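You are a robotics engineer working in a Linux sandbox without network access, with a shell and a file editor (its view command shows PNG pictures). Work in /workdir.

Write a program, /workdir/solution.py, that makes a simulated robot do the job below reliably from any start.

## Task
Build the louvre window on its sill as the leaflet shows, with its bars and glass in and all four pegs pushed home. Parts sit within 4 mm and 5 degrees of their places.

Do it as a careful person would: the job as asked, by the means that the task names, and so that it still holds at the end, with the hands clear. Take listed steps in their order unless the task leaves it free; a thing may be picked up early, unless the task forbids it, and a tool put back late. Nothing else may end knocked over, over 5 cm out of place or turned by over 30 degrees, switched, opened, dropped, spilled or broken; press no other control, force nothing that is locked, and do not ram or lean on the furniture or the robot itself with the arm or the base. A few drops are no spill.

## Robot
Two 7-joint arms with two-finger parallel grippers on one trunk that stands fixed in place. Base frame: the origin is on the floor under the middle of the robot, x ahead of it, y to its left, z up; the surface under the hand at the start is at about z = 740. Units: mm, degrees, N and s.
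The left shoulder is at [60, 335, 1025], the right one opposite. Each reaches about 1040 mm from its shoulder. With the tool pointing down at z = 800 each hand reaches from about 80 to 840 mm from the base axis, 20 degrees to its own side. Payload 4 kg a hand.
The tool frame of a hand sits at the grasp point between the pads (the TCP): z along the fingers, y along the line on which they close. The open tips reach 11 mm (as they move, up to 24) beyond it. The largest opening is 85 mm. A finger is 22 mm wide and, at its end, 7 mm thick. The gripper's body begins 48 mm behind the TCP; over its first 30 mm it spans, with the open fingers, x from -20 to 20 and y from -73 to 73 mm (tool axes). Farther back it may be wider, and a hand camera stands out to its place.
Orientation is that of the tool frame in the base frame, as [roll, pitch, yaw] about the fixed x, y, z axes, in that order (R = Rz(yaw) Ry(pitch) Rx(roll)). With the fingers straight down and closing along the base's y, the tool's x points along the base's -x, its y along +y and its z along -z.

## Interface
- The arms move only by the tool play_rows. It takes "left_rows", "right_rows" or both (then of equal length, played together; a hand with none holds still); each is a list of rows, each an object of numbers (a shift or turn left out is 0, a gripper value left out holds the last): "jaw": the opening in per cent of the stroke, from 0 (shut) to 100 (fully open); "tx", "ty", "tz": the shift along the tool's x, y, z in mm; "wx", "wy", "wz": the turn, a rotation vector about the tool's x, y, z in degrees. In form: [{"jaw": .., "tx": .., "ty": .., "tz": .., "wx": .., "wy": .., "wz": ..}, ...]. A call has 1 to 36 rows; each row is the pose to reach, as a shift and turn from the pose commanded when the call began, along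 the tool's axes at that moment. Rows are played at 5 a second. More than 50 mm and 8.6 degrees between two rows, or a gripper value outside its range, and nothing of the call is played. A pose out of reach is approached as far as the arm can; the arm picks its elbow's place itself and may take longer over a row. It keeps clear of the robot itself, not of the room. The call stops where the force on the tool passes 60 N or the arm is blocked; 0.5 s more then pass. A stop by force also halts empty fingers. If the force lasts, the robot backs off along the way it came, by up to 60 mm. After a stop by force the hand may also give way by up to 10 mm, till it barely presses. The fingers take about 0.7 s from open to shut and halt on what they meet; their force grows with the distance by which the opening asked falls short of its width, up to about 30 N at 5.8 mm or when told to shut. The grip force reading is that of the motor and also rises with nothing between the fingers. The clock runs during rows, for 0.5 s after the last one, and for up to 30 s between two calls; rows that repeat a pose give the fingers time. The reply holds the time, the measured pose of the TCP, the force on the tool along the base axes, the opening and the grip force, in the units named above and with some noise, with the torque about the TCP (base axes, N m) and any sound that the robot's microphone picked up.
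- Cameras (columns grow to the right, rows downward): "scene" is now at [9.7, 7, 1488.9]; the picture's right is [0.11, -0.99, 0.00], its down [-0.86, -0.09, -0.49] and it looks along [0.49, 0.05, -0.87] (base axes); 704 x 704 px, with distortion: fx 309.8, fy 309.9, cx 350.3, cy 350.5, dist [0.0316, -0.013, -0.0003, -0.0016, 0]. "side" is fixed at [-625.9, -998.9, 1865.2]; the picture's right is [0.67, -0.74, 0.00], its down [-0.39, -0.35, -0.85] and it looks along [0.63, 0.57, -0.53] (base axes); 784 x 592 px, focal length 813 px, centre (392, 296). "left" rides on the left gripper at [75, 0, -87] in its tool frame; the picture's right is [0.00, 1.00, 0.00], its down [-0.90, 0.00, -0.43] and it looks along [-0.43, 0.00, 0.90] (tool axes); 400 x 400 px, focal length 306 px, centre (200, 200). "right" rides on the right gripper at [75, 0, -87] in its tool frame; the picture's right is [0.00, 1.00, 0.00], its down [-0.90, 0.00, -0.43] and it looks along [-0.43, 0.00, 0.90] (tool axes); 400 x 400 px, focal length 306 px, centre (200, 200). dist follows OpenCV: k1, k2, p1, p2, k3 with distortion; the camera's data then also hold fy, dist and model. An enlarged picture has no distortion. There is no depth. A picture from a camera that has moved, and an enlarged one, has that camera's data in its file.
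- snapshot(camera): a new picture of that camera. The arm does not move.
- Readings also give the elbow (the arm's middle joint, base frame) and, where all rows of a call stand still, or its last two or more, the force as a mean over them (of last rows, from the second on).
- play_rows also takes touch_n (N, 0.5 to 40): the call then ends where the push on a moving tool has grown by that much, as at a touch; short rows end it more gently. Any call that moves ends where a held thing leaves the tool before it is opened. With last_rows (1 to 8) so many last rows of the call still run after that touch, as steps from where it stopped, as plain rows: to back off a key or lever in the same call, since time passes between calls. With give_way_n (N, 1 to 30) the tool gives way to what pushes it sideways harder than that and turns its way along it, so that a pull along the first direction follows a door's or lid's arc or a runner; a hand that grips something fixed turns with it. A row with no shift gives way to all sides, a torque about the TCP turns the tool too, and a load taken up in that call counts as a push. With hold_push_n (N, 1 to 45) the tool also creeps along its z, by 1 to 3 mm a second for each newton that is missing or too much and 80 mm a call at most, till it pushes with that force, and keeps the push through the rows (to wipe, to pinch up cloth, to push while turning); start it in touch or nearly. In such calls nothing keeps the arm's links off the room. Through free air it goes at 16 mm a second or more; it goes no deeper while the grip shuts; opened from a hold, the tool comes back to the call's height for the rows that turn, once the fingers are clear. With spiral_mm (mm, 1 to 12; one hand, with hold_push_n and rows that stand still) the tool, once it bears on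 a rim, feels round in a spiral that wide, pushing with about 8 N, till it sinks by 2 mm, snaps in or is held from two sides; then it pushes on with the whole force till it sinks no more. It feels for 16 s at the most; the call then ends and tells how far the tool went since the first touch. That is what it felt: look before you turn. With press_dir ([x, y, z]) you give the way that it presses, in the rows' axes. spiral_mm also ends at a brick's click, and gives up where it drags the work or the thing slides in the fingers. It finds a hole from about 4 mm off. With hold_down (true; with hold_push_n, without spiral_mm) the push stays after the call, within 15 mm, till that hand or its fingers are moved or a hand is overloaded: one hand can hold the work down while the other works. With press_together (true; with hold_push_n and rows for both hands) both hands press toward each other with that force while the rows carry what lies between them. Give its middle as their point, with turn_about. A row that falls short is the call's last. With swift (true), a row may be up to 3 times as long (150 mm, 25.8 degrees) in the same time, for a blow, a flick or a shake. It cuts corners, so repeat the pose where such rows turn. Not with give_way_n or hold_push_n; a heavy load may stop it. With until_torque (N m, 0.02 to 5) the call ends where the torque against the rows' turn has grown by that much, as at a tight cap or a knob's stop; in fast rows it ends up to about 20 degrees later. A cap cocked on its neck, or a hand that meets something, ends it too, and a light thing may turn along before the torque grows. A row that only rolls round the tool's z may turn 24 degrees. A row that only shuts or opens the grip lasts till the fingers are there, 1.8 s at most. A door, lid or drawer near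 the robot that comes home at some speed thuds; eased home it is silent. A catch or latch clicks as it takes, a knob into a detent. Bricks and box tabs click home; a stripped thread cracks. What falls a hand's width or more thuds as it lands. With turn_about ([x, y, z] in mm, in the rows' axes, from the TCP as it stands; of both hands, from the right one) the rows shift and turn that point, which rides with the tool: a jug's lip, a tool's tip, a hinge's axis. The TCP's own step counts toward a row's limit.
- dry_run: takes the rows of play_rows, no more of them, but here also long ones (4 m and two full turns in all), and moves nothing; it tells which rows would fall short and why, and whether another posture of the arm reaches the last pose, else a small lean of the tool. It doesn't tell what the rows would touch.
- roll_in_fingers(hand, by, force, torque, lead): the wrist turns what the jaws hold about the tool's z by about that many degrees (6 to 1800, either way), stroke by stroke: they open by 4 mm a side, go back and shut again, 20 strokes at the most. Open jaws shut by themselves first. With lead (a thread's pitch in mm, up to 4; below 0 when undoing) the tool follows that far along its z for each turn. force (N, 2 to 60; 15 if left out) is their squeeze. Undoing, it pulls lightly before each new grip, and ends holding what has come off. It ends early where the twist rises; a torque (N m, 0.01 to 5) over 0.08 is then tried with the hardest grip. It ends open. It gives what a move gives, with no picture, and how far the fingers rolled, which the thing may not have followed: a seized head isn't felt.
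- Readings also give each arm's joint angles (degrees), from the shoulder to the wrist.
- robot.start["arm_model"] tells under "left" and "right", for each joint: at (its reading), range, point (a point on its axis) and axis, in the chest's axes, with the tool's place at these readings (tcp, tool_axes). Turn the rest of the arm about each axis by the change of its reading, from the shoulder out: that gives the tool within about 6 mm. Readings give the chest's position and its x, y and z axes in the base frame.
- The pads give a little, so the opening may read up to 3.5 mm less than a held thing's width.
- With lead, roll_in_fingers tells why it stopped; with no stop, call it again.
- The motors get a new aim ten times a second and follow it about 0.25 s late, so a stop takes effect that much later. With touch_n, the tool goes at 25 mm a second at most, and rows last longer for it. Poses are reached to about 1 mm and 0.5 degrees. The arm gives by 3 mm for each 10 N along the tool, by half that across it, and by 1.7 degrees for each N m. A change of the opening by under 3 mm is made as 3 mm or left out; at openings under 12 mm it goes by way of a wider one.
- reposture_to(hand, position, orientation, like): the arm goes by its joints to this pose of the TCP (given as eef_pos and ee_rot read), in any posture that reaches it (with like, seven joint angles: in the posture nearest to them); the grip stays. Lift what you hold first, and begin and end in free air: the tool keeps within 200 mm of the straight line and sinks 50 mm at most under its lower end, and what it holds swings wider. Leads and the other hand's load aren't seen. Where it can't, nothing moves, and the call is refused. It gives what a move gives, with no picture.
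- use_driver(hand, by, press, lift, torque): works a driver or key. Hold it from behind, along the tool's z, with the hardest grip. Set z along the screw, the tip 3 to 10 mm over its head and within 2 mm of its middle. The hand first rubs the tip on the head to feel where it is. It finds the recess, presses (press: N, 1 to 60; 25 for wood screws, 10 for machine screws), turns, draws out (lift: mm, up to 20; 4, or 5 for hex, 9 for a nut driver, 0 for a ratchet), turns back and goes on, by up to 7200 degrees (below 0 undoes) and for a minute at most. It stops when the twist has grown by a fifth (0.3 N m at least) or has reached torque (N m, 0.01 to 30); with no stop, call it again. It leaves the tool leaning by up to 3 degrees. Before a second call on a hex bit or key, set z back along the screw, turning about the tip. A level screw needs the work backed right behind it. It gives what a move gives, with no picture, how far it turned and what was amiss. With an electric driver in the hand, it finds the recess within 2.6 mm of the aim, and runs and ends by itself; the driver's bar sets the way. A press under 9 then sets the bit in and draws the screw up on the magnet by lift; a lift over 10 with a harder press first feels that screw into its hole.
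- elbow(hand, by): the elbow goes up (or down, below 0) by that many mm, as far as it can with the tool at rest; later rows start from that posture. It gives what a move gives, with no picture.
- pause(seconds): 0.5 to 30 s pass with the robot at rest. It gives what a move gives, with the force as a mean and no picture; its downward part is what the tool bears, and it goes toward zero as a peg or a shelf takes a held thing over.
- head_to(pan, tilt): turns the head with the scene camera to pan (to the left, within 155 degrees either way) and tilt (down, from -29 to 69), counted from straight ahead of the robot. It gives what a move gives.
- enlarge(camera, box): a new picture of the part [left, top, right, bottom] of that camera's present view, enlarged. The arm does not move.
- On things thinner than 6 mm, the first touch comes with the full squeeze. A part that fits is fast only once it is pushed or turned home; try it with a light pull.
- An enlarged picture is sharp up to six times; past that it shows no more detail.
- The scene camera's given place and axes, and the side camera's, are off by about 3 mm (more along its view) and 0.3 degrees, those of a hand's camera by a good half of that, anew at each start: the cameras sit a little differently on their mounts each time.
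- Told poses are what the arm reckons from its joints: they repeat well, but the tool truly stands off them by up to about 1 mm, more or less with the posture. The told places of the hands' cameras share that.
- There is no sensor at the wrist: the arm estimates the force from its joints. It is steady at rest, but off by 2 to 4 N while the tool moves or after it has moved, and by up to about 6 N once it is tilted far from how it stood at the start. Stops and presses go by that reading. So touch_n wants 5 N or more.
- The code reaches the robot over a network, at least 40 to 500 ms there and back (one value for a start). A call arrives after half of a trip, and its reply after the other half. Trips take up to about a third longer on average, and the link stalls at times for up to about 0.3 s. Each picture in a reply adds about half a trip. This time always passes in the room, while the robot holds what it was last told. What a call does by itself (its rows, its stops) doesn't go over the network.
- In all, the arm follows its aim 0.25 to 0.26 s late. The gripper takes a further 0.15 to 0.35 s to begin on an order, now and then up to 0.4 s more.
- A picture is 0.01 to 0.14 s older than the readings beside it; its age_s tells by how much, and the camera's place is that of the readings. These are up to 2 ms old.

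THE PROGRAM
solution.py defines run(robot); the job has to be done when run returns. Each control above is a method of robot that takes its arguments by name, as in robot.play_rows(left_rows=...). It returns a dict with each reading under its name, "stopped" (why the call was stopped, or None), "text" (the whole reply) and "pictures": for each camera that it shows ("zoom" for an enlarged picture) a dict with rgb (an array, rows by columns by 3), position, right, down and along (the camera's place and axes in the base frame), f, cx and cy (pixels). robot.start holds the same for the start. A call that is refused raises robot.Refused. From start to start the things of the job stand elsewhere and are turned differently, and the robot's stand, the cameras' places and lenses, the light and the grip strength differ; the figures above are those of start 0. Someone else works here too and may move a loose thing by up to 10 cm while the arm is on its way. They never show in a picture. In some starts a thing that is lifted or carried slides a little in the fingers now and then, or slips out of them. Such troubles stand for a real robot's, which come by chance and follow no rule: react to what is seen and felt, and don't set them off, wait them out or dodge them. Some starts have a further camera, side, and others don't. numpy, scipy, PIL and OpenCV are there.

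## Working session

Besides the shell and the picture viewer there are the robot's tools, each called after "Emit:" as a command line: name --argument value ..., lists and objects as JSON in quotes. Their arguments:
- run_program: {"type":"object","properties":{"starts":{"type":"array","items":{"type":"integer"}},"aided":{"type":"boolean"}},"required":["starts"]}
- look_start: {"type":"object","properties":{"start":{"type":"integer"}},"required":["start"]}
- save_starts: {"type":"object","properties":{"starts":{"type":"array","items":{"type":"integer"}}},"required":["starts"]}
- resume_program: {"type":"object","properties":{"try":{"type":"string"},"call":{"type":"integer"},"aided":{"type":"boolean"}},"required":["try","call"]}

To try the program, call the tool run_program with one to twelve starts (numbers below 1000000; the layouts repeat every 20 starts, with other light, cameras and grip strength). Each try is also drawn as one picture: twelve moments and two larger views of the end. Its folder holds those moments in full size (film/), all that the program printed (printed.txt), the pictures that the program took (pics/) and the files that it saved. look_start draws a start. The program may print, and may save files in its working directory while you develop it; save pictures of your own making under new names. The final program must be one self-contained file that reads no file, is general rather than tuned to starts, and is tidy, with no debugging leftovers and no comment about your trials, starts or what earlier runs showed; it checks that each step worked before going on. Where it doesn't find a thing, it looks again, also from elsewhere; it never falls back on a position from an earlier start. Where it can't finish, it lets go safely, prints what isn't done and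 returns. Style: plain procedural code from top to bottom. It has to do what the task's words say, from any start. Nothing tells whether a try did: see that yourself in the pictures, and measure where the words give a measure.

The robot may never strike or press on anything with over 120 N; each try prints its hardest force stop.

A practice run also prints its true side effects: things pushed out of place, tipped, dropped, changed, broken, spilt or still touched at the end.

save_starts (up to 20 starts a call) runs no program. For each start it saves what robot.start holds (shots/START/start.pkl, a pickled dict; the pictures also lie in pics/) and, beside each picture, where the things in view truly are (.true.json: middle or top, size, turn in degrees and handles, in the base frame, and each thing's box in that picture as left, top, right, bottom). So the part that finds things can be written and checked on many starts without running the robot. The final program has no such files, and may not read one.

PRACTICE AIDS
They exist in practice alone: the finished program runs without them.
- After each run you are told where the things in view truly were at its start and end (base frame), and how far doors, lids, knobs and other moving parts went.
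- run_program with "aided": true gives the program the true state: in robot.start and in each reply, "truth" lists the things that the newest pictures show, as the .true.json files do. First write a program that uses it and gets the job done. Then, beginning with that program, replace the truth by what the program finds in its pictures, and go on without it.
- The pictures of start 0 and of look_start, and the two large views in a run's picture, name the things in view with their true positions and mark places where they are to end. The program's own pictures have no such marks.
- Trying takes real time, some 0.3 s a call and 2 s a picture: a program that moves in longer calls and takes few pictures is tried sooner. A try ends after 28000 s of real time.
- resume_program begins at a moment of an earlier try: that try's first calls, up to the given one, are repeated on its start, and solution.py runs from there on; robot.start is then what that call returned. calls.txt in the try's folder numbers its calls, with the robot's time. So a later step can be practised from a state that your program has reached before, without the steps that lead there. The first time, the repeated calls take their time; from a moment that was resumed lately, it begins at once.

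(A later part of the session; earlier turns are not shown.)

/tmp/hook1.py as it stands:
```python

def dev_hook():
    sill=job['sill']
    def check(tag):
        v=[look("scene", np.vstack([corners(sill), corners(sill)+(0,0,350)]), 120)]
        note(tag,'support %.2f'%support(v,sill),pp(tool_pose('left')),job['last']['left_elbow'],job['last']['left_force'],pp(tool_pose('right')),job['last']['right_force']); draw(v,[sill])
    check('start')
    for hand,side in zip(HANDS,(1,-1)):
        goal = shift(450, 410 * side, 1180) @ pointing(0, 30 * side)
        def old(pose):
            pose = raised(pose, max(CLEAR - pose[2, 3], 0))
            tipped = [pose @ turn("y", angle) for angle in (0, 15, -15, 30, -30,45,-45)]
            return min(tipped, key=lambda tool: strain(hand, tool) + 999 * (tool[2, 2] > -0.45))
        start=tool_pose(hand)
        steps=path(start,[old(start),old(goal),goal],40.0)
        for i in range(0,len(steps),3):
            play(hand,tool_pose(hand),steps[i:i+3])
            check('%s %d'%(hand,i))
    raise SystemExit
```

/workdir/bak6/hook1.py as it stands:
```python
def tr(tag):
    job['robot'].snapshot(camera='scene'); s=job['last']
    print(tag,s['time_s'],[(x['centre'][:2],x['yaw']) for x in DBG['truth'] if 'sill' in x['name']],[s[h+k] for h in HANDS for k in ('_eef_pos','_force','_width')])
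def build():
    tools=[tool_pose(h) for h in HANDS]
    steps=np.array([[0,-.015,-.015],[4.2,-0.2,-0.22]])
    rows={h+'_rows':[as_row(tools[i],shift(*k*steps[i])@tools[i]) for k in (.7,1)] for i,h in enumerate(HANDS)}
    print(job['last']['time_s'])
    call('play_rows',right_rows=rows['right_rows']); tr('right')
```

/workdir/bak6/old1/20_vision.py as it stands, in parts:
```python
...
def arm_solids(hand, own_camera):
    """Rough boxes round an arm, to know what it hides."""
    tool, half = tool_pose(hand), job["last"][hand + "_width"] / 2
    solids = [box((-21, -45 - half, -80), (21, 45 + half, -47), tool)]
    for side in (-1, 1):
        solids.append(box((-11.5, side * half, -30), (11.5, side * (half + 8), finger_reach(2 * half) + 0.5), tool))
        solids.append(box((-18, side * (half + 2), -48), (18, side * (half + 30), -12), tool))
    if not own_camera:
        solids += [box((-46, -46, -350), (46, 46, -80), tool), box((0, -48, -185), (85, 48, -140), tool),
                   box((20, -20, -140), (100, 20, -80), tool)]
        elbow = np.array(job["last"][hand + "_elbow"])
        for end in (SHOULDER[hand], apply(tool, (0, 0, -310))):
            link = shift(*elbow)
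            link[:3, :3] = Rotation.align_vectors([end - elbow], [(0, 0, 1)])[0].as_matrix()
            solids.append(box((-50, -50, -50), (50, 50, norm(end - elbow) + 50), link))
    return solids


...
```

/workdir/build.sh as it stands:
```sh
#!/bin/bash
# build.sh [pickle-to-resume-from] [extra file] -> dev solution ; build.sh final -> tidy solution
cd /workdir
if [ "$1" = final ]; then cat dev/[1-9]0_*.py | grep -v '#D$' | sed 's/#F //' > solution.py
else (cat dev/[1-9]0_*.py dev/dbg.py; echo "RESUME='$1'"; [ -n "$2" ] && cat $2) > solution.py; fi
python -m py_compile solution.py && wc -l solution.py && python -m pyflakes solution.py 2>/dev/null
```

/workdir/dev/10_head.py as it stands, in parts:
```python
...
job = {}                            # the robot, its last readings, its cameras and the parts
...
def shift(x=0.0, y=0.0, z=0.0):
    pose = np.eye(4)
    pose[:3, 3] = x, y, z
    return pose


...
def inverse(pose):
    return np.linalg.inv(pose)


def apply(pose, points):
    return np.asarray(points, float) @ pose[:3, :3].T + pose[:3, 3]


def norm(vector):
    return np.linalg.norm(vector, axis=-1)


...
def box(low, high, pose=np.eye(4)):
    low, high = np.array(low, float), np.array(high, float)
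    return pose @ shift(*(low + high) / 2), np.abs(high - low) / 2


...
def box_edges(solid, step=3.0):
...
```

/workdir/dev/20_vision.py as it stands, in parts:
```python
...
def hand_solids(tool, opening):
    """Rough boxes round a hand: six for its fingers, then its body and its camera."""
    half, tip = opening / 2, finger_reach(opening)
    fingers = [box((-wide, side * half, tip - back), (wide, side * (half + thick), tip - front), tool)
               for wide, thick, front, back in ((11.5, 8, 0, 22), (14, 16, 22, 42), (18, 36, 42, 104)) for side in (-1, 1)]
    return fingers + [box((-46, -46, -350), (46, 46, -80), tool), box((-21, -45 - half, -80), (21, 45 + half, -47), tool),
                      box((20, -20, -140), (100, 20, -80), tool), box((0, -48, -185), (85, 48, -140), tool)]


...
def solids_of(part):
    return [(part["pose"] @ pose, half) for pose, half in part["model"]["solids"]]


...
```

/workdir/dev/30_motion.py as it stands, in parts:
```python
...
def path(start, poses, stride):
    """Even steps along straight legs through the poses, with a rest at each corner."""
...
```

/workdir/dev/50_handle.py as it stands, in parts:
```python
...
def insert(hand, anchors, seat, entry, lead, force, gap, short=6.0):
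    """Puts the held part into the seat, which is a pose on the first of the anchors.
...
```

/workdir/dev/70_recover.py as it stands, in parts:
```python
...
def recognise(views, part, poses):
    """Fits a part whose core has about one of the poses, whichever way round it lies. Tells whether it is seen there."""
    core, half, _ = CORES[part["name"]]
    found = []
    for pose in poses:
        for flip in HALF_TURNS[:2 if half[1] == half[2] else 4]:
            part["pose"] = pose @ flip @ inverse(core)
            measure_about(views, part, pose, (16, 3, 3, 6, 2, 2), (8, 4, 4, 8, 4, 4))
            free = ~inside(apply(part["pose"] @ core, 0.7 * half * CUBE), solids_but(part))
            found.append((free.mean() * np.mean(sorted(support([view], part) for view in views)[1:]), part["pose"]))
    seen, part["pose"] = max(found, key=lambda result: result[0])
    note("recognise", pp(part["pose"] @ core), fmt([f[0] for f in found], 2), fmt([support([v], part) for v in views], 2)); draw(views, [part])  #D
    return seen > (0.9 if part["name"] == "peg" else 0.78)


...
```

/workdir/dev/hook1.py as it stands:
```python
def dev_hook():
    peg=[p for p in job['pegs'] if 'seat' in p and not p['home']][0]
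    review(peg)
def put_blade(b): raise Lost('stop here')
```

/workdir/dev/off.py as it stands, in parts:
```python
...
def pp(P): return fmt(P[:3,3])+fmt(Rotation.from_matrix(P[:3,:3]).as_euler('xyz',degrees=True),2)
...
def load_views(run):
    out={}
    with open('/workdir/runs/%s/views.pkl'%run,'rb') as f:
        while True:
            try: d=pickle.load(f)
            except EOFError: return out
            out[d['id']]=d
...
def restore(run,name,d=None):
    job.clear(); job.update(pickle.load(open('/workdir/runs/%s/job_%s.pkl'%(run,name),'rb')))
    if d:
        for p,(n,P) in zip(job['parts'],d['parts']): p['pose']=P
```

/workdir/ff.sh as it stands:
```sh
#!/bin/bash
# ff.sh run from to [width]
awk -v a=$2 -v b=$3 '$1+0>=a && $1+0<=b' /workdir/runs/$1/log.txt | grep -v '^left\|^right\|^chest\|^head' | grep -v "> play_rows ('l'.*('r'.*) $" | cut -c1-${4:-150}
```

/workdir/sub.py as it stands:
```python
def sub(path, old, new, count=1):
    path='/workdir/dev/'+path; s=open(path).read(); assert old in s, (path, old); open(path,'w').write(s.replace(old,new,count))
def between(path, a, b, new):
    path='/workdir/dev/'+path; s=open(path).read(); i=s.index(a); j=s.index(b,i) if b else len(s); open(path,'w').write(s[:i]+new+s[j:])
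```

```bash
cd /workdir; ./ff.sh 069_start86 0 2000 220 | head -70; cat dev/off.py
```

```text
3 spot sill [3] [587.8 41.3 780.0][-0.00 0.00 -2.88] [-7.3 1.7 -0.0 -0.0 0.0 -0.1] 0.36
4 spot sill [4] [565.4 43.6 780.0][0.00 0.00 8.30] [-29.8 2.8 0.0 -0.0 -0.0 11.1] 0.86
5 spot sill [5] [565.6 43.6 780.0][0.00 0.00 8.35] [0.2 -0.0 0.0 -0.0 0.0 0.0] 0.95
6 spot sill [6] [565.5 43.6 780.0][0.00 0.00 8.33] [-0.0 0.0 0.0 -0.0 0.0 -0.0] 0.93
6 inspect peg 6 [-0.9 0.2 -0.1 -0.0 -0.0 -0.1] [0.60 0.46 0.48 0.50 0.42 0.50 0.42] 0.86
13 inspect peg 7 [-38.3 -10.1 0.2 -0.0 0.0 12.5] [0.39 0.53 0.46 0.45 0.51 0.46 0.50] 1.00
13 ==== SAVE peg2_0 call 13
15 spot bar rack [15] [539.2 -206.9 780.0][-0.00 -0.00 1.59] [-0.5 0.4 0.0 -0.0 0.0 -0.0] 0.96
16 spot bar rack [16] [539.4 -206.9 780.0][-0.00 0.00 1.61] [0.1 0.1 0.0 -0.0 0.0 0.0] 1.00
17 spot peg block [17] [546.5 -350.0 777.0][-0.00 -0.00 -5.13] [-0.6 -0.6 0.0 -0.0 -0.0 -0.5] 0.88
18 spot peg block [18] [546.5 -350.1 777.0][-0.00 -0.00 -5.14] [0.0 -0.1 0.0 -0.0 0.0 -0.0] 0.99
19 spot jamb stand [19] [519.8 324.4 780.0][-0.00 0.00 -3.32] [0.4 0.3 -0.0 -0.0 0.0 -0.0] 0.86
20 spot jamb stand [20] [519.9 324.3 780.0][-0.00 0.00 -3.28] [0.1 -0.0 -0.0 -0.0 0.0 0.0] 0.99
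27 hunt [21, 23, 25, 27] [499.0 -120.4 754.7][9.68 15.55 -149.18] 0.47
35 hunt [29, 31, 33, 35] [498.0 -120.5 753.7][14.81 4.37 -151.79] 0.50
35 hunt [29, 31, 33, 35] [498.0 -119.9 756.4][-108.21 -15.01 31.53] 0.53
35 recognise [499.1 -120.1 753.8][-108.61 -15.46 31.09] [0.52 0.78 0.88 0.52] [0.88 0.96 0.74 0.79]
43 hunt [37, 39, 41, 43] [498.6 -121.2 750.7][-100.79 -14.65 31.56] 0.48
43 hunt [37, 39, 41, 43] [497.5 -119.9 756.4][21.01 14.96 -149.13] 0.51
43 recognise [499.3 -119.8 754.5][159.39 -15.40 31.27] [0.88 0.42 0.51 0.89] [0.94 0.63 0.88 0.86]
51 hunt [45, 47, 49, 51] [497.4 -120.7 752.8][-100.42 -20.17 31.28] 0.44
59 hunt [53, 55, 57, 59] [498.0 -120.9 750.9][0.66 14.43 -148.48] 0.47
59 hunt [53, 55, 57, 59] [498.9 -119.8 755.2][-75.18 4.86 -151.73] 0.50
59 recognise [499.1 -120.2 753.5][-179.98 -15.32 31.08] [0.76 0.80 0.52 0.80] [0.73 0.89 0.60 0.78]
67 hunt [61, 63, 65, 67] [498.0 -120.6 754.1][-69.87 7.63 -151.57] 0.48
67 hunt [61, 63, 65, 67] [499.0 -120.9 751.9][-18.25 -13.06 30.46] 0.50
67 recognise [499.5 -119.8 754.2][-18.25 -14.59 30.85] [0.50 0.87 0.91 0.48] [0.94 0.69 0.87 0.92]
68 plan left 113 False 0 8.2 [498.5 -118.6 768.6][-173.75 14.59 -149.15] 1
71 near [0.93 0.69 0.84 0.89 0.39]
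75 seize [0.5 -0.1 0.5 0.3 -0.1 0.1]
75 grip peg [-1.3 -1.6 1.6] [32.6, 61.6, -40.5, 75.9, 61.6, 58.5, 59.3]
import sys; sys.path.insert(0,"/workdir/dev")
import glob, time, pickle, sys
src=''.join(open(f).read() for f in sorted(glob.glob('/workdir/dev/[1-8]0_*.py')))
exec(compile(src,'lib','exec'))
np.set_printoptions(precision=2,suppress=True,linewidth=170)
def fmt(a,n=1): return '['+' '.join('%.*f'%(n,x) for x in np.ravel(a))+']'
def pp(P): return fmt(P[:3,3])+fmt(Rotation.from_matrix(P[:3,:3]).as_euler('xyz',degrees=True),2)
def unpack(d):
    v=dict(d); rgb=cv2.imdecode(d['rgb'],1); v['rgb']=rgb; v.update(develop(rgb)); return v
def survey(path):
    rec=pickle.load(open(path,'rb')); job.clear(); job.update(rec['job'],parts=[]); V={}
    for d in rec['views']: V.setdefault(d['tag'],[]).append(unpack(d))
    T={}
    for t in rec['truth']: T.setdefault(t['name'],[]).append(t)
    return V,T
def overlay(view,parts,size=600):
    k=size/view['rgb'].shape[0]; im=cv2.resize(view['rgb'][...,::-1],None,fx=k,fy=k,interpolation=cv2.INTER_CUBIC)
    for part in parts:
        P,way,off=match_edges(view,part,1.0)
        for u,o in zip(project(view,apply(part['pose'],P))*k-.5,off):
            cv2.circle(im,(int(u[0]*16),int(u[1]*16)),18,(0,255,0) if abs(o)<0.7 else (255,0,255),-1,cv2.LINE_AA,4)
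    return im
def sheet(ims,cols,path='/tmp/a.png'):
    ims=list(ims); ims+=[ims[0]*0]*(-len(ims)%cols)
    cv2.imwrite(path,np.vstack([np.hstack(ims[i:i+cols]) for i in range(0,len(ims),cols)]))

SILL=beam_model(124,370,40,-33,(18.8,28.8),5.25,-15); RAIL=beam_model(58,350,32,0,(19.6,29.6),6.4,-16)
def calib(V,T):
    s=T['window sill'][0]; r=T['head rail'][0]
    sill=new_part('sill',SILL,shift(*s['centre'][:2],780)@turn('z',s['yaw']+90)); rail=new_part('rail',RAIL,shift(*r['centre'][:2],772)@turn('z',r['yaw']+90))
    vs=V['sill']+V['rail']+V['cal']; fl=(10,10,0,0,0,5)
    for reach in(6,2):
        m=fit(vs,[(sill,fl),(rail,fl)],reach,{'scene':(4,4,6,.4,.4,.4),'left':(2,2,2,.25,.25,.25),'right':(2,2,2,.25,.25,.25)})
        for c in m: job[c]['mount']=m[c]
    for l in V.values():
        for v in l: v['pose']=v['told']@job[v['camera']]['mount']
    return sill,rail
def onplane(view,px,z):
    d=view['pose'][:3,:3]@np.r_[(np.array(px)-view['centre'])/view['f'],1]; e=view['pose'][:3,3]; return e+d*(z-e[2])/d[2]
def fit_params(views,part,make,p0,slack,pslack,reach=3):
    """joint fit of pose and model params (numeric derivative of the matched points by nearest counterpart)"""
    from scipy.spatial import cKDTree
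    p=np.array(p0,float); prior=part['pose']
    for reach in np.geomspace(reach,1,7):
        part['model']=make(p); rows=[];offs=[]
        for v in views:
            P,way,off=match_edges(v,part,reach); ok=np.isfinite(off); P,way,off=P[ok],way[ok],off[ok]
            if not len(P): continue
            loc=way@part['pose'][:3,:3]; row=[np.c_[loc,np.radians(np.cross(P,loc))]]
            for i in range(len(p)):
                q=p.copy(); q[i]+=0.02; e=outline(v,{**part,'model':make(q)},True)[:,:3]
                d=e[cKDTree(e).query(P)[1]]-P; d[norm(d)>0.2]=0; row.append(((d*loc).sum(1)/0.02)[:,None])
            rows.append(np.hstack(row)); offs.append(off)
        A=np.vstack(rows); b=np.concatenate(offs); sl=np.r_[slack,pslack]+1e-4; drift=np.r_[between(prior,part['pose']),p-p0]; st=np.zeros(len(sl))
        for sp in reach*np.array([1,.5,.3,.25]):
            W=A.T/(1+((b-A@st)/sp)**2)**2; st=np.linalg.solve(W@A+np.diag(sl**-2.),W@b-drift/sl**2)
        part['pose']=part['pose']@from_twist(st[:6]); p+=st[6:]
    part['model']=make(p); return p

def load_views(run):
    out={}
    with open('/workdir/runs/%s/views.pkl'%run,'rb') as f:
        while True:
            try: d=pickle.load(f)
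            except EOFError: return out
            out[d['id']]=d
def unpack2(d):
    v=dict(d); rgb=np.ascontiguousarray(cv2.imdecode(d['rgb'],1)[...,::-1]); v['rgb']=rgb; v.update(develop(rgb)); return v
def note(*a): print(*a)
def draw(*a): pass
def restore(run,name,d=None):
    job.clear(); job.update(pickle.load(open('/workdir/runs/%s/job_%s.pkl'%(run,name),'rb')))
    if d:
        for p,(n,P) in zip(job['parts'],d['parts']): p['pose']=P
```

```bash
cd /workdir; ls runs/069_start86 runs/069_start86/film | head -80; cat runs/069_start86/printed.txt | tail -5
```

```text
runs/069_start86:
calls.txt
film
film.png
job_peg2_0.pkl
log.txt
ov0003.jpg
ov0006.jpg
ov0007.jpg
ov0009.jpg
ov0011.jpg
ov0013.jpg
ov0029.jpg
ov0031.jpg
ov0033.jpg
ov0035.jpg
ov0037.jpg
ov0039.jpg
ov0041.jpg
ov0043.jpg
ov0053.jpg
ov0055.jpg
ov0057.jpg
ov0059.jpg
ov0061.jpg
ov0063.jpg
ov0065.jpg
ov0067.jpg
ov0071.jpg
pics
printed.txt
solution.py
views.pkl

runs/069_start86/film:
00_702s.png
01_739s.png
02_739s.png
03_780s.png
04_780s.png
05_840s.png
06_840s.png
07_901s.png
08_901s.png
09_949s.png
10_949s.png
11_957s.png
    ~~~~~~~~~~~^^^^^^
  File "solution.py", line 1708, in fetch_stray
    sunk = inside(apply(part["pose"], np.outer(range(PEG_SHAFT), (1, 0, 0))), solids_but(part)).sum()
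                                               ~~~~~^^^^^^^^^^^
TypeError: 'float' object cannot be interpreted as an integer
```

View /workdir/runs/069_start86/film/11_957s.png

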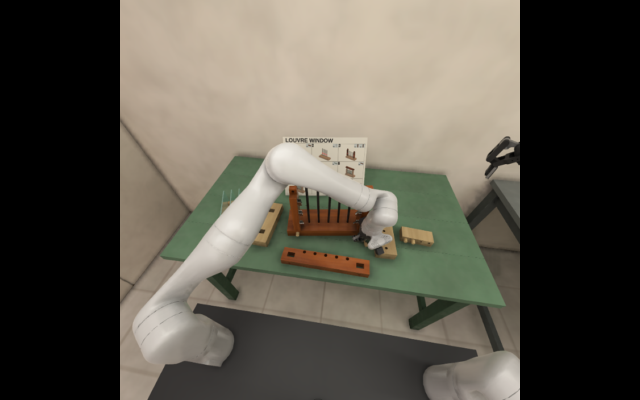

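```bash
cd /workdir; python - <<'E'
import sys; sys.path.insert(0,'/workdir')
from sub import *
sub('20_vision.py','''six for its fingers, then its body and its camera."""''','''six for its fingers, then its body, its camera and its wrist."""''')
sub('20_vision.py','''box((0, -48, -185), (85, 48, -140), tool)]''','''box((0, -48, -185), (85, 48, -140), tool),
                      box((-66, -66, -370), (66, 66, -245), tool)]''')
sub('70_recover.py','''seen > (0.9 if part["name"] == "peg" else 0.78)''','seen > 0.78')
E
./build.sh /workdir/runs/050_start86/job_peg2_1.pkl dev/hook1.py; ls runs | grep 039; (time python dev/t21.py 069_start86:peg2_0:71) 2>&1 | tail
```

```text
1927 solution.py
039_start42
039_start44
039_start48
039_start54
069_start86:peg2_0:71: plan left 113 False 0 8.2 [498.5 -118.6 768.6][-173.75 14.59 -149.15] 1 along 3 3s
      plan right 11 True  15 [388.3 -11.3 1181.3][-138.46 -36.45 7.16] 1 4s

real	0m7.213s
user	0m7.072s
sys	0m0.100s
```

```bash
cd /workdir; cat > dev/t36.py <<'E'
exec(open('/workdir/dev/off.py').read())
run='069_start86'; V=load_views(run); restore(run,'peg2_0',V[71])
tool=shift(498.5,-118.6,768.6); tool[:3,:3]=Rotation.from_euler('xyz',[-173.75,14.59,-149.15],degrees=True).as_matrix()
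j=job['jambs'][1]; print(pp(j['pose']))
pts=np.vstack([box_edges(s,2)[:,:3] for s in solids_of(j)])
q=apply(inverse(tool),pts)
for z in range(-280,20,20):
    m=(q[:,2]>z)&(q[:,2]<=z+20)
    if m.any(): k=norm(q[m,:2]).argmin(); print(z,q[m][k])
for pose,half in hand_solids(tool,22): print(half,(np.abs(apply(inverse(pose),pts))-half).max(1).min())
print(apply(tool,(0,0,-310)))
E
python dev/t36.py; grep -n "elbow" runs/069_start86/calls.txt | tail -2; tail -3 runs/069_start86/calls.txt | cut -c1-400
```

```text
[552.8 -99.0 779.8][-0.05 0.31 8.07]
-240 [-103.98  -45.04 -220.55]
-220 [ -79.26  -34.99 -200.3 ]
-200 [ -74.12  -32.86 -181.09]
-180 [ -68.98  -30.73 -161.88]
-160 [ -63.32  -28.39 -140.75]
-140 [ -58.18  -26.26 -121.54]
-120 [ -52.52  -23.92 -100.41]
-100 [-47.38 -21.79 -81.2 ]
-80 [-41.73 -19.44 -60.07]
-60 [-36.59 -17.31 -40.86]
-40 [-31.45 -15.18 -21.65]
-20 [-27.77 -10.16  -3.4 ]
0 [-38.14 -17.83   0.22]
[11.5  4.  11. ] 15.318286835738604
[11.5  4.  11. ] 17.88400446269725
[14.  8. 10.] 12.818286835738604
[14.  8. 10.] 16.190511381336364
[18. 18. 31.] 10.048591393747643
[18. 18. 31.] 14.809115542242921
[ 46.  46. 135.] 0.8687007214771256
[21.  56.  16.5] 13.828396870732263
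[40. 20. 30.] 52.987644954427424
[42.5 48.  22.5] 49.95337978082159
[66.  66.  62.5] 35.306627571048466
[ 414.55 -129.43 1066.82]
435 952.3 s play_rows
436 955.8 s play_rows
437 957.3 s play_rows
```

```bash
cd /workdir; python - <<'E'
import sys; sys.path.insert(0,'/workdir')
from sub import *
sub('20_vision.py','box((-46, -46, -350), (46, 46, -80), tool)','box((-52, -50, -350), (52, 50, -80), tool)')
E
(time python dev/t21.py 069_start86:peg2_0:71) 2>&1 | tail; timeout 550 python dev/t21.py 42,44,48,54 2>&1 | cut -c1-170
```

```text
069_start86:peg2_0:71: plan left 113 False 0 8.2 [495.7 -120.3 767.7][-173.75 14.59 -149.15] 1 along -0 2s
      plan right 11 True  15 [388.3 -11.3 1181.3][-138.46 -36.45 7.16] 1 3s

real	0m5.192s
user	0m5.332s
sys	0m0.049s
42 1 bar [548.0, 143.0, 785.0] 90: plan left 159 False 0 9.2 [548.3 63.1 805.3][174.63 0.04 -91.95] 1 along 80 3s
      plan right 26 True  10 [403.1 -49.4 1248.4][146.39 21.69 -153.20] 1 3s
42 3 jamb [439.0, -121.0, 874.0] 0: plan left 9 True 0 28 [441.2 -128.1 985.7][-179.95 17.88 -174.05] 1 along 112 0s
42 6 peg [484.0, -273.0, 746.0] 86: plan right 173 False 0 8.2 [483.4 -276.1 766.4][174.19 -14.82 135.32] 1 along -3 3s
      plan left 123 False  8.2 [380.5 14.0 1175.2][-139.18 30.92 -180.00] 1 2s
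      plan right 11 True  15 [393.9 -18.4 1173.1][-133.17 -17.93 -8.02] 1 2s
42 9 glass blade [551.0, 244.0, 791.0] 88: plan left 185 False 0 76.0 [611.5 258.1 799.8][-178.50 6.02 -166.45] 1 along -63 0s
      plan right 107 False  5.0 [366.8 -22.1 1177.1][139.57 27.42 -178.30] 1 0s
      plan left 48 True  5 [369.7 25.2 1156.3][-108.16 -39.13 -167.59] 1 0s
44 3 jamb [576.0, -65.0, 810.0] 90: plan right 107 False 0 28.0 [547.5 -64.5 841.4][179.88 0.02 166.25] 1 along -27 0s
      plan left 56 True  28 [382.3 71.7 1235.1][-154.76 -13.97 -138.33] 1 0s
44 6 peg [491.0, -126.0, 746.0] 86: plan right 20 True 0 15 [457.8 -114.9 767.3][-173.57 8.59 166.47] 1 along -36 3s
44 9 head rail [373.0, -5.0, 769.0] 90: plan right 108 False 0 32.0 [366.5 40.0 793.2][179.80 -0.03 97.03] 1 along -45 1s
      plan left 6 True  58 [369.2 6.3 1157.7][140.17 -23.19 -2.06] 1 0s
48 1 bar [513.0, -39.0, 784.0] 89: plan left 114 False 0 9.2 [510.7 -71.3 798.5][176.23 0.13 -98.00] 1 along 32 3s
      plan right 21 True  10 [378.3 -43.3 1256.2][158.67 34.58 -140.84] 1 3s
48 2 bar [477.0, -38.0, 745.0] 90: plan left 113 False 0 9.2 [477.0 -38.5 765.2][178.12 -0.41 -80.74] 1 along 0 3s
      plan right 17 True  10 [360.3 -50.1 1253.1][166.07 45.76 -131.20] 1 4s
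48 3 jamb [386.0, -197.0, 770.0] 90: plan right 107 False 0 28.0 [393.5 -170.8 802.2][178.90 0.22 59.84] 1 along -27 0s
      plan left 56 True  28 [382.3 71.7 1235.1][-154.76 -13.97 -138.33] 1 0s
48 4 peg [566.0, -324.0, 746.0] 86: plan right 180 False 0 8.2 [560.4 -331.7 766.7][171.35 5.81 74.06] 1 along -10 3s
      plan left 116 False  8.2 [388.6 7.1 1168.3][-134.64 23.57 170.70] 1 3s
      plan right 12 True  15 [392.8 -11.3 1178.2][-142.85 -24.78 2.53] 1 3s
48 6 peg [531.0, -231.0, 786.0] 86: plan right 19 True 0 15 [498.0 -223.9 807.7][-175.57 8.27 169.45] 1 along -36 3s
48 7 peg [537.0, -377.0, 746.0] 86: plan right 174 False 0 8.2 [536.9 -376.8 765.9][179.02 -2.23 -47.70] 1 along -0 3s
      plan left 124 False  8.2 [380.5 14.4 1178.7][-140.29 35.41 179.69] 1 4s
      plan right 11 True  15 [395.1 -19.3 1170.8][-137.27 -11.10 -11.78] 1 3s
48 8 glass blade [538.0, 431.0, 801.0] 34: plan left 184 False 0 5.0 [535.7 454.8 833.9][-144.52 -0.42 -172.47] 1 along -0 0s
      plan right 122 False  76.0 [414.9 8.0 1179.0][-146.39 -30.29 11.83] 1 1s
      plan left 8 True  5 [361.8 16.4 1168.4][141.92 -26.03 -2.63] 1 1s
48 9 glass blade [458.0, 30.0, 752.0] 90: plan right 154 False 0 76.0 [458.1 -24.3 765.1][-179.79 0.09 90.74] 1 along 54 1s
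      plan left 10 True  5 [364.5 15.5 1170.1][-146.60 22.03 169.85] 1 1s
48 10 head rail [423.0, 106.0, 764.0] 172: plan left 79 True 0 58 [422.1 105.3 774.2][171.71 -11.14 97.54] 1 along 0 0s
54 1 bar [545.0, -73.0, 785.0] 90: plan left 114 False 0 9.2 [545.0 -72.8 804.1][177.61 0.38 48.05] 1 along 0 2s
      plan right 19 True  10 [372.2 -45.8 1255.5][161.63 39.56 -134.32] 1 2s
54 2 bar [434.0, 62.0, 745.0] 90: plan left 191 False -16 9.2 [430.6 60.8 766.6][-175.63 0.66 -89.46] 1 along 0 3s
      plan right 20 True  10 [367.5 -46.5 1255.1][160.44 39.11 -143.10] 1 3s
54 3 jamb [455.0, -78.0, 874.0] 0: plan left 9 True 0 28 [456.2 -85.3 984.9][179.97 17.70 -179.63] 1 along 112 0s
54 4 peg [430.0, -176.0, 786.0] 86: plan right 12 True 0 15 [396.0 -176.3 802.6][-173.44 3.67 -177.80] 1 along -36 3s
54 6 peg [376.0, -347.0, 746.0] 86: plan right 130 True 0 15 [342.0 -339.1 768.1][178.29 8.30 164.54] 1 along -36 3s
54 9 glass blade [474.0, 79.0, 774.0] 29: no hand can get at the glass blade 2s
54 10 head rail [393.0, 42.0, 756.0] 0: plan left 6 True 0 58 [392.6 41.5 765.6][-179.98 -12.13 -89.32] 1 along 0 0s
```

```bash
cd /workdir; ./build.sh /workdir/runs/050_start86/job_peg2_1.pkl dev/hook1.py
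```

```text
1927 solution.py
```

Emit:
resume_program --try "050_start86" --call 361

```text
start 86: the program ran to its end; ended at 1062 s after 159 calls; force stops 0; side effects: none; picture: runs/070_start86/film.png
truly, at the start (base frame, mm): window sill middle [592.0, 39.0, 760.0], turned -92.0 degrees; left jamb middle [459.0, 322.0, 885.0], turned -93.0 degrees; right jamb middle [580.0, 328.0, 885.0], turned -93.0 degrees; burglar bar middle [455.0, -211.0, 875.0], turned -89.0 degrees; burglar bar middle [497.0, -204.0, 875.0], turned -89.0 degrees; burglar bar middle [539.0, -209.0, 875.0], turned -89.0 degrees; burglar bar middle [581.0, -202.0, 875.0], turned -89.0 degrees; burglar bar middle [622.0, -207.0, 875.0], turned -89.0 degrees; glass blade middle [518.0, 525.0, 788.0], turned 22.0 degrees; glass blade middle [531.0, 491.0, 788.0], turned 22.0 degrees; glass blade middle [544.0, 458.0, 788.0], turned 22.0 degrees; head rail middle [371.0, 36.0, 756.0], turned -91.0 degrees; frame peg middle [540.0, -300.0, 763.0], turned -95.0 degrees; frame peg middle [537.0, -332.0, 763.0], turned -95.0 degrees; frame peg middle [534.0, -364.0, 763.0], turned -95.0 degrees; frame peg middle [531.0, -396.0, 763.0], turned -95.0 degrees
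truly, at the end (base frame, mm): window sill middle [567.0, 45.0, 760.0], turned -81.0 degrees; left jamb middle [512.0, 170.0, 885.0], turned -81.0 degrees; right jamb middle [555.0, -92.0, 885.0], turned -81.0 degrees; burglar bar middle [543.0, 132.0, 877.0], turned -72.0 degrees; burglar bar middle [549.0, 89.0, 877.0], turned -72.0 degrees; burglar bar middle [554.0, 43.0, 877.0], turned -72.0 degrees; burglar bar middle [563.0, 3.0, 877.0], turned -72.0 degrees; burglar bar middle [570.0, -41.0, 877.0], turned -72.0 degrees; glass blade middle [518.0, 525.0, 788.0], turned 22.0 degrees; glass blade middle [531.0, 491.0, 788.0], turned 22.0 degrees; glass blade middle [544.0, 458.0, 788.0], turned 22.0 degrees; head rail middle [522.0, 324.0, 796.0], turned 180.0 degrees; frame peg middle [540.0, -301.0, 763.0], turned -95.0 degrees; frame peg middle [537.0, -333.0, 763.0], turned -96.0 degrees; frame peg middle [544.0, -100.0, 764.0], turned 99.0 degrees; frame peg middle [500.0, 174.0, 765.0], turned -81.0 degrees
The right arm keeps its posture: it found no way there; nothing moved
Trouble: the right arm did not get where it was sent.
The right arm keeps its posture: it found no way there; nothing moved
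The right arm keeps its posture: it found no way there; nothing moved
The right arm keeps its posture: it found no way there; nothing moved
The right arm keeps its posture: it found no way there; nothing moved
The right arm keeps its posture: it found no way there; nothing moved
The right arm keeps its posture: it found no way there; nothing moved
Stopping, as stop here.
Not in place: head rail, glass blade, glass blade, glass blade, peg, peg.
```

```bash
cd /workdir; ./ff.sh 070_start86 30 2000 200 | grep -v " press \| spot " | head -70
```

```text
35 hunt [29, 31, 33, 35] [499.0 -121.1 752.2][-111.66 -10.55 29.83] 0.52
35 hunt [29, 31, 33, 35] [500.3 -120.7 752.3][-66.64 13.54 -148.47] 0.54
35 recognise [499.0 -120.1 753.9][-111.74 -15.14 30.96] [0.87 0.52 0.51 0.87] [0.93 0.92 0.75 0.76]
36 plan left 113 False 0 8.2 [495.4 -121.2 767.5][-176.26 15.14 -149.04] 1
39 near [0.88 0.78 0.89 0.83 0.45]
42 seize [0.3 0.5 -0.4 -0.1 -0.1 -0.1]
42 grip peg [-0.4 0.1 0.4] [33.8, 63.4, -41.8, 71.4, 60.0, 63.8, 61.5]
46 plan right 13 True  15 [392.2 -11.5 1178.5][-135.77 -29.66 7.16] 1
52 offered [-1.9 -1.0 2.5 1.1 2.0 -0.2] [1.00 0.74] [-50.1, -26.2, -48.5, 120.5, -76.8, 66.1, 48.5]
56 seize [0.7 1.0 0.3 -0.2 -0.1 0.1]
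56 grip peg [3.1 -0.8 -0.2] [-75.0, -27.3, -60.6, 108.8, -75.6, 84.6, 41.5]
59 reposture left [-26.8, 13.1, -21.0, 67.7, 4.8, 99.9, 157.0] [141.0, 377.0, 1435.1]
60     -> [-49.5, 20.5, -60.1, 66.6, 18.0, 102.4, 145.0] [145.6, 444.1, 1421.0] [450.1 410.2 1180.1][-180.00 -0.10 -150.00]
61 reposture right [-164.7, -15.2, -135.9, 67.8, -11.2, 100.9, 175.2] [167.0, -284.0, 1430.0]
61     -> [-164.7, -15.2, -135.9, 67.8, -11.2, 100.9, 175.2] [167.0, -284.0, 1430.0] [449.0 -410.1 1178.2][179.60 0.00 149.60]
62 SHORT right [0.5 1.4 -0.5 3.3 10.6 24.3] [-175.2, -10.5, -154.5, 71.3, -4.7, 96.1, 175.1] 1
63 SHORT right [0.5 2.4 -0.6 3.2 10.7 23.8] [-175.0, -10.5, -154.4, 71.3, -4.7, 96.1, 175.4] 1
64 SHORT right [0.6 3.6 -0.8 3.4 10.0 23.3] [-174.4, -9.9, -154.5, 72.0, -4.2, 95.2, 175.4] 1
65 SHORT right [0.1 5.0 -0.7 3.6 9.4 22.7] [-173.9, -9.4, -154.6, 72.6, -3.8, 94.4, 175.4] 1
65 TROUBLE the right arm did not get where it was sent
65 time_s: 897.5
65 ==== SAVE trouble65 call 65
68 reposture right [-173.9, -9.4, -154.6, 72.6, -3.8, 94.4, 175.4] [129.0, -305.0, 1438.9]
68     -> [-173.9, -9.4, -154.6, 72.6, -3.8, 94.4, 175.4] [129.0, -305.0, 1438.9] [448.7 -405.1 1178.8][179.90 4.50 157.00]
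68 reposture right [-173.9, -9.4, -154.6, 72.6, -3.8, 94.4, 175.4] [129.0, -305.0, 1438.9]
68     -> [-173.9, -9.4, -154.6, 72.6, -3.8, 94.4, 175.4] [129.0, -305.0, 1438.9] [448.7 -405.1 1178.8][179.90 4.50 157.00]
69 ==== SAVE peg2_1 call 69
69 reposture right [-173.9, -9.4, -154.6, 72.6, -3.8, 94.4, 175.4] [129.0, -305.0, 1438.9]
69     -> [-173.9, -9.4, -154.6, 72.6, -3.8, 94.4, 175.4] [129.0, -305.0, 1438.9] [448.7 -405.1 1178.8][179.90 4.50 157.00]
71 reposture right [-173.9, -9.4, -154.6, 72.6, -3.8, 94.4, 175.4] [129.0, -305.0, 1438.9]
71     -> [-173.9, -9.4, -154.6, 72.6, -3.8, 94.4, 175.4] [129.0, -305.0, 1438.9] [448.7 -405.1 1178.8][179.90 4.50 157.00]
77 grip head rail [-0.1 0.3 1.9] [16.0, 42.4, -28.7, 117.0, 28.5, 19.1, 28.1]
82    > play_rows ('l', '[521.1 323.4 811.0]', '[0.2 -0.8 -1.9]', 58.0) stopped in row 8 (left hand): TOUCH
86 reposture right [-173.6, -9.4, -154.4, 72.7, -3.8, 94.3, 175.4] [128.9, -305.0, 1439.1]
86     -> [-173.6, -9.4, -154.4, 72.7, -3.8, 94.3, 175.4] [128.9, -305.0, 1439.1] [448.3 -405.2 1178.5][179.90 4.50 157.00]
88 reposture right [-173.6, -9.4, -154.4, 72.7, -3.8, 94.3, 175.4] [128.9, -305.0, 1439.1]
88     -> [-173.6, -9.4, -154.4, 72.7, -3.8, 94.3, 175.4] [128.9, -305.0, 1439.1] [448.3 -405.2 1178.5][179.90 4.50 157.00]
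92 check 92 0.83 337 0.97
95 check 95 0.81 253 0.96
98 backed [12.0 -1.6 -2.3] [0.0 -0.4 1.1] [16.2, 67.4, -32.7, 51.5, 17.8, 54.2, 45.4] [433.0, 228.0, 1190.0]
101 sight [100, 101] [-0.8 -0.5 1.2 0.0 -1.0 0.0] held [1.00] [1.00 0.00] anchors [1.00 1.00] ['[0.2 -0.3 0.2]', '[-0.0 0.1 -0.0]']
102 lined [0.53 -0.13 -0.05] [-0.03 -0.11 -0.04] [-144.7, -36.4, -171.2, 118.9, -3.3, 12.6, 162.6]
102 in [-34.49 -0.17 -0.15 -0.03 -0.11 -0.04] [1.1 1.5 -0.4]
103 in [2.96 0.20 -0.15 -0.03 -0.11 -0.04] [0.5 2.1 0.6]
107 eased 9.7 of 0.0 [0.0 -0.1 0.0 9.1 1.1 0.8] [0.0 0.1 0.0 -3.2 -0.7 -0.1] [-147.8, -39.2, -172.2, 110.9, -2.5, 17.3, 163.9]
112 reposture right [-164.4, -15.7, -135.2, 67.2, -11.4, 101.3, 176.2] [169.1, -283.0, 1428.9]
113     -> [-50.0, 20.5, -60.7, 66.8, 18.0, 102.1, 144.8] [145.1, -444.0, 1420.8] [450.2 -409.9 1180.3][179.80 0.00 149.90]
114 inspect peg 114 [-8.8 0.2 0.4 0.0 0.0 -0.5] [0.72 0.28 0.33 0.47 0.57 0.98] 1.00
115 inspect peg 115 [-8.9 0.1 0.4 0.0 0.0 -0.6] [0.74 0.14 0.33 0.38 0.64 0.98] 1.00
115 ==== SAVE peg2_2 call 115
119 check 119 0.86 326 0.94
122 check 122 0.84 255 0.95
125 backed [12.6 -1.2 -2.0] [-0.4 0.6 2.1] [16.6, 67.2, -31.7, 51.0, 16.8, 54.6, 46.2] [431.9, 225.9, 1191.1]
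144 eased 18.2 of 14.9 [2.5 2.4 0.9 19.2 3.0 -0.3] [1.3 -0.3 -0.2 -3.1 1.3 -1.1] [10.0, 43.2, -31.8, 116.4, 81.3, 29.1, 82.7]
149 inspect peg 149 [-0.1 0.1 -0.0 0.0 0.0 -0.1] [0.98] 1.00
149 ==== SAVE glass_blade1_0 call 149
149 GAVE UP stop here
149 time_s: 1060.5
149 ==== SAVE trouble149 call 149
```

```bash
cd /workdir; rm -rf bak7; cp -r dev bak7; ./build.sh ""
```

```text
1923 solution.py
```

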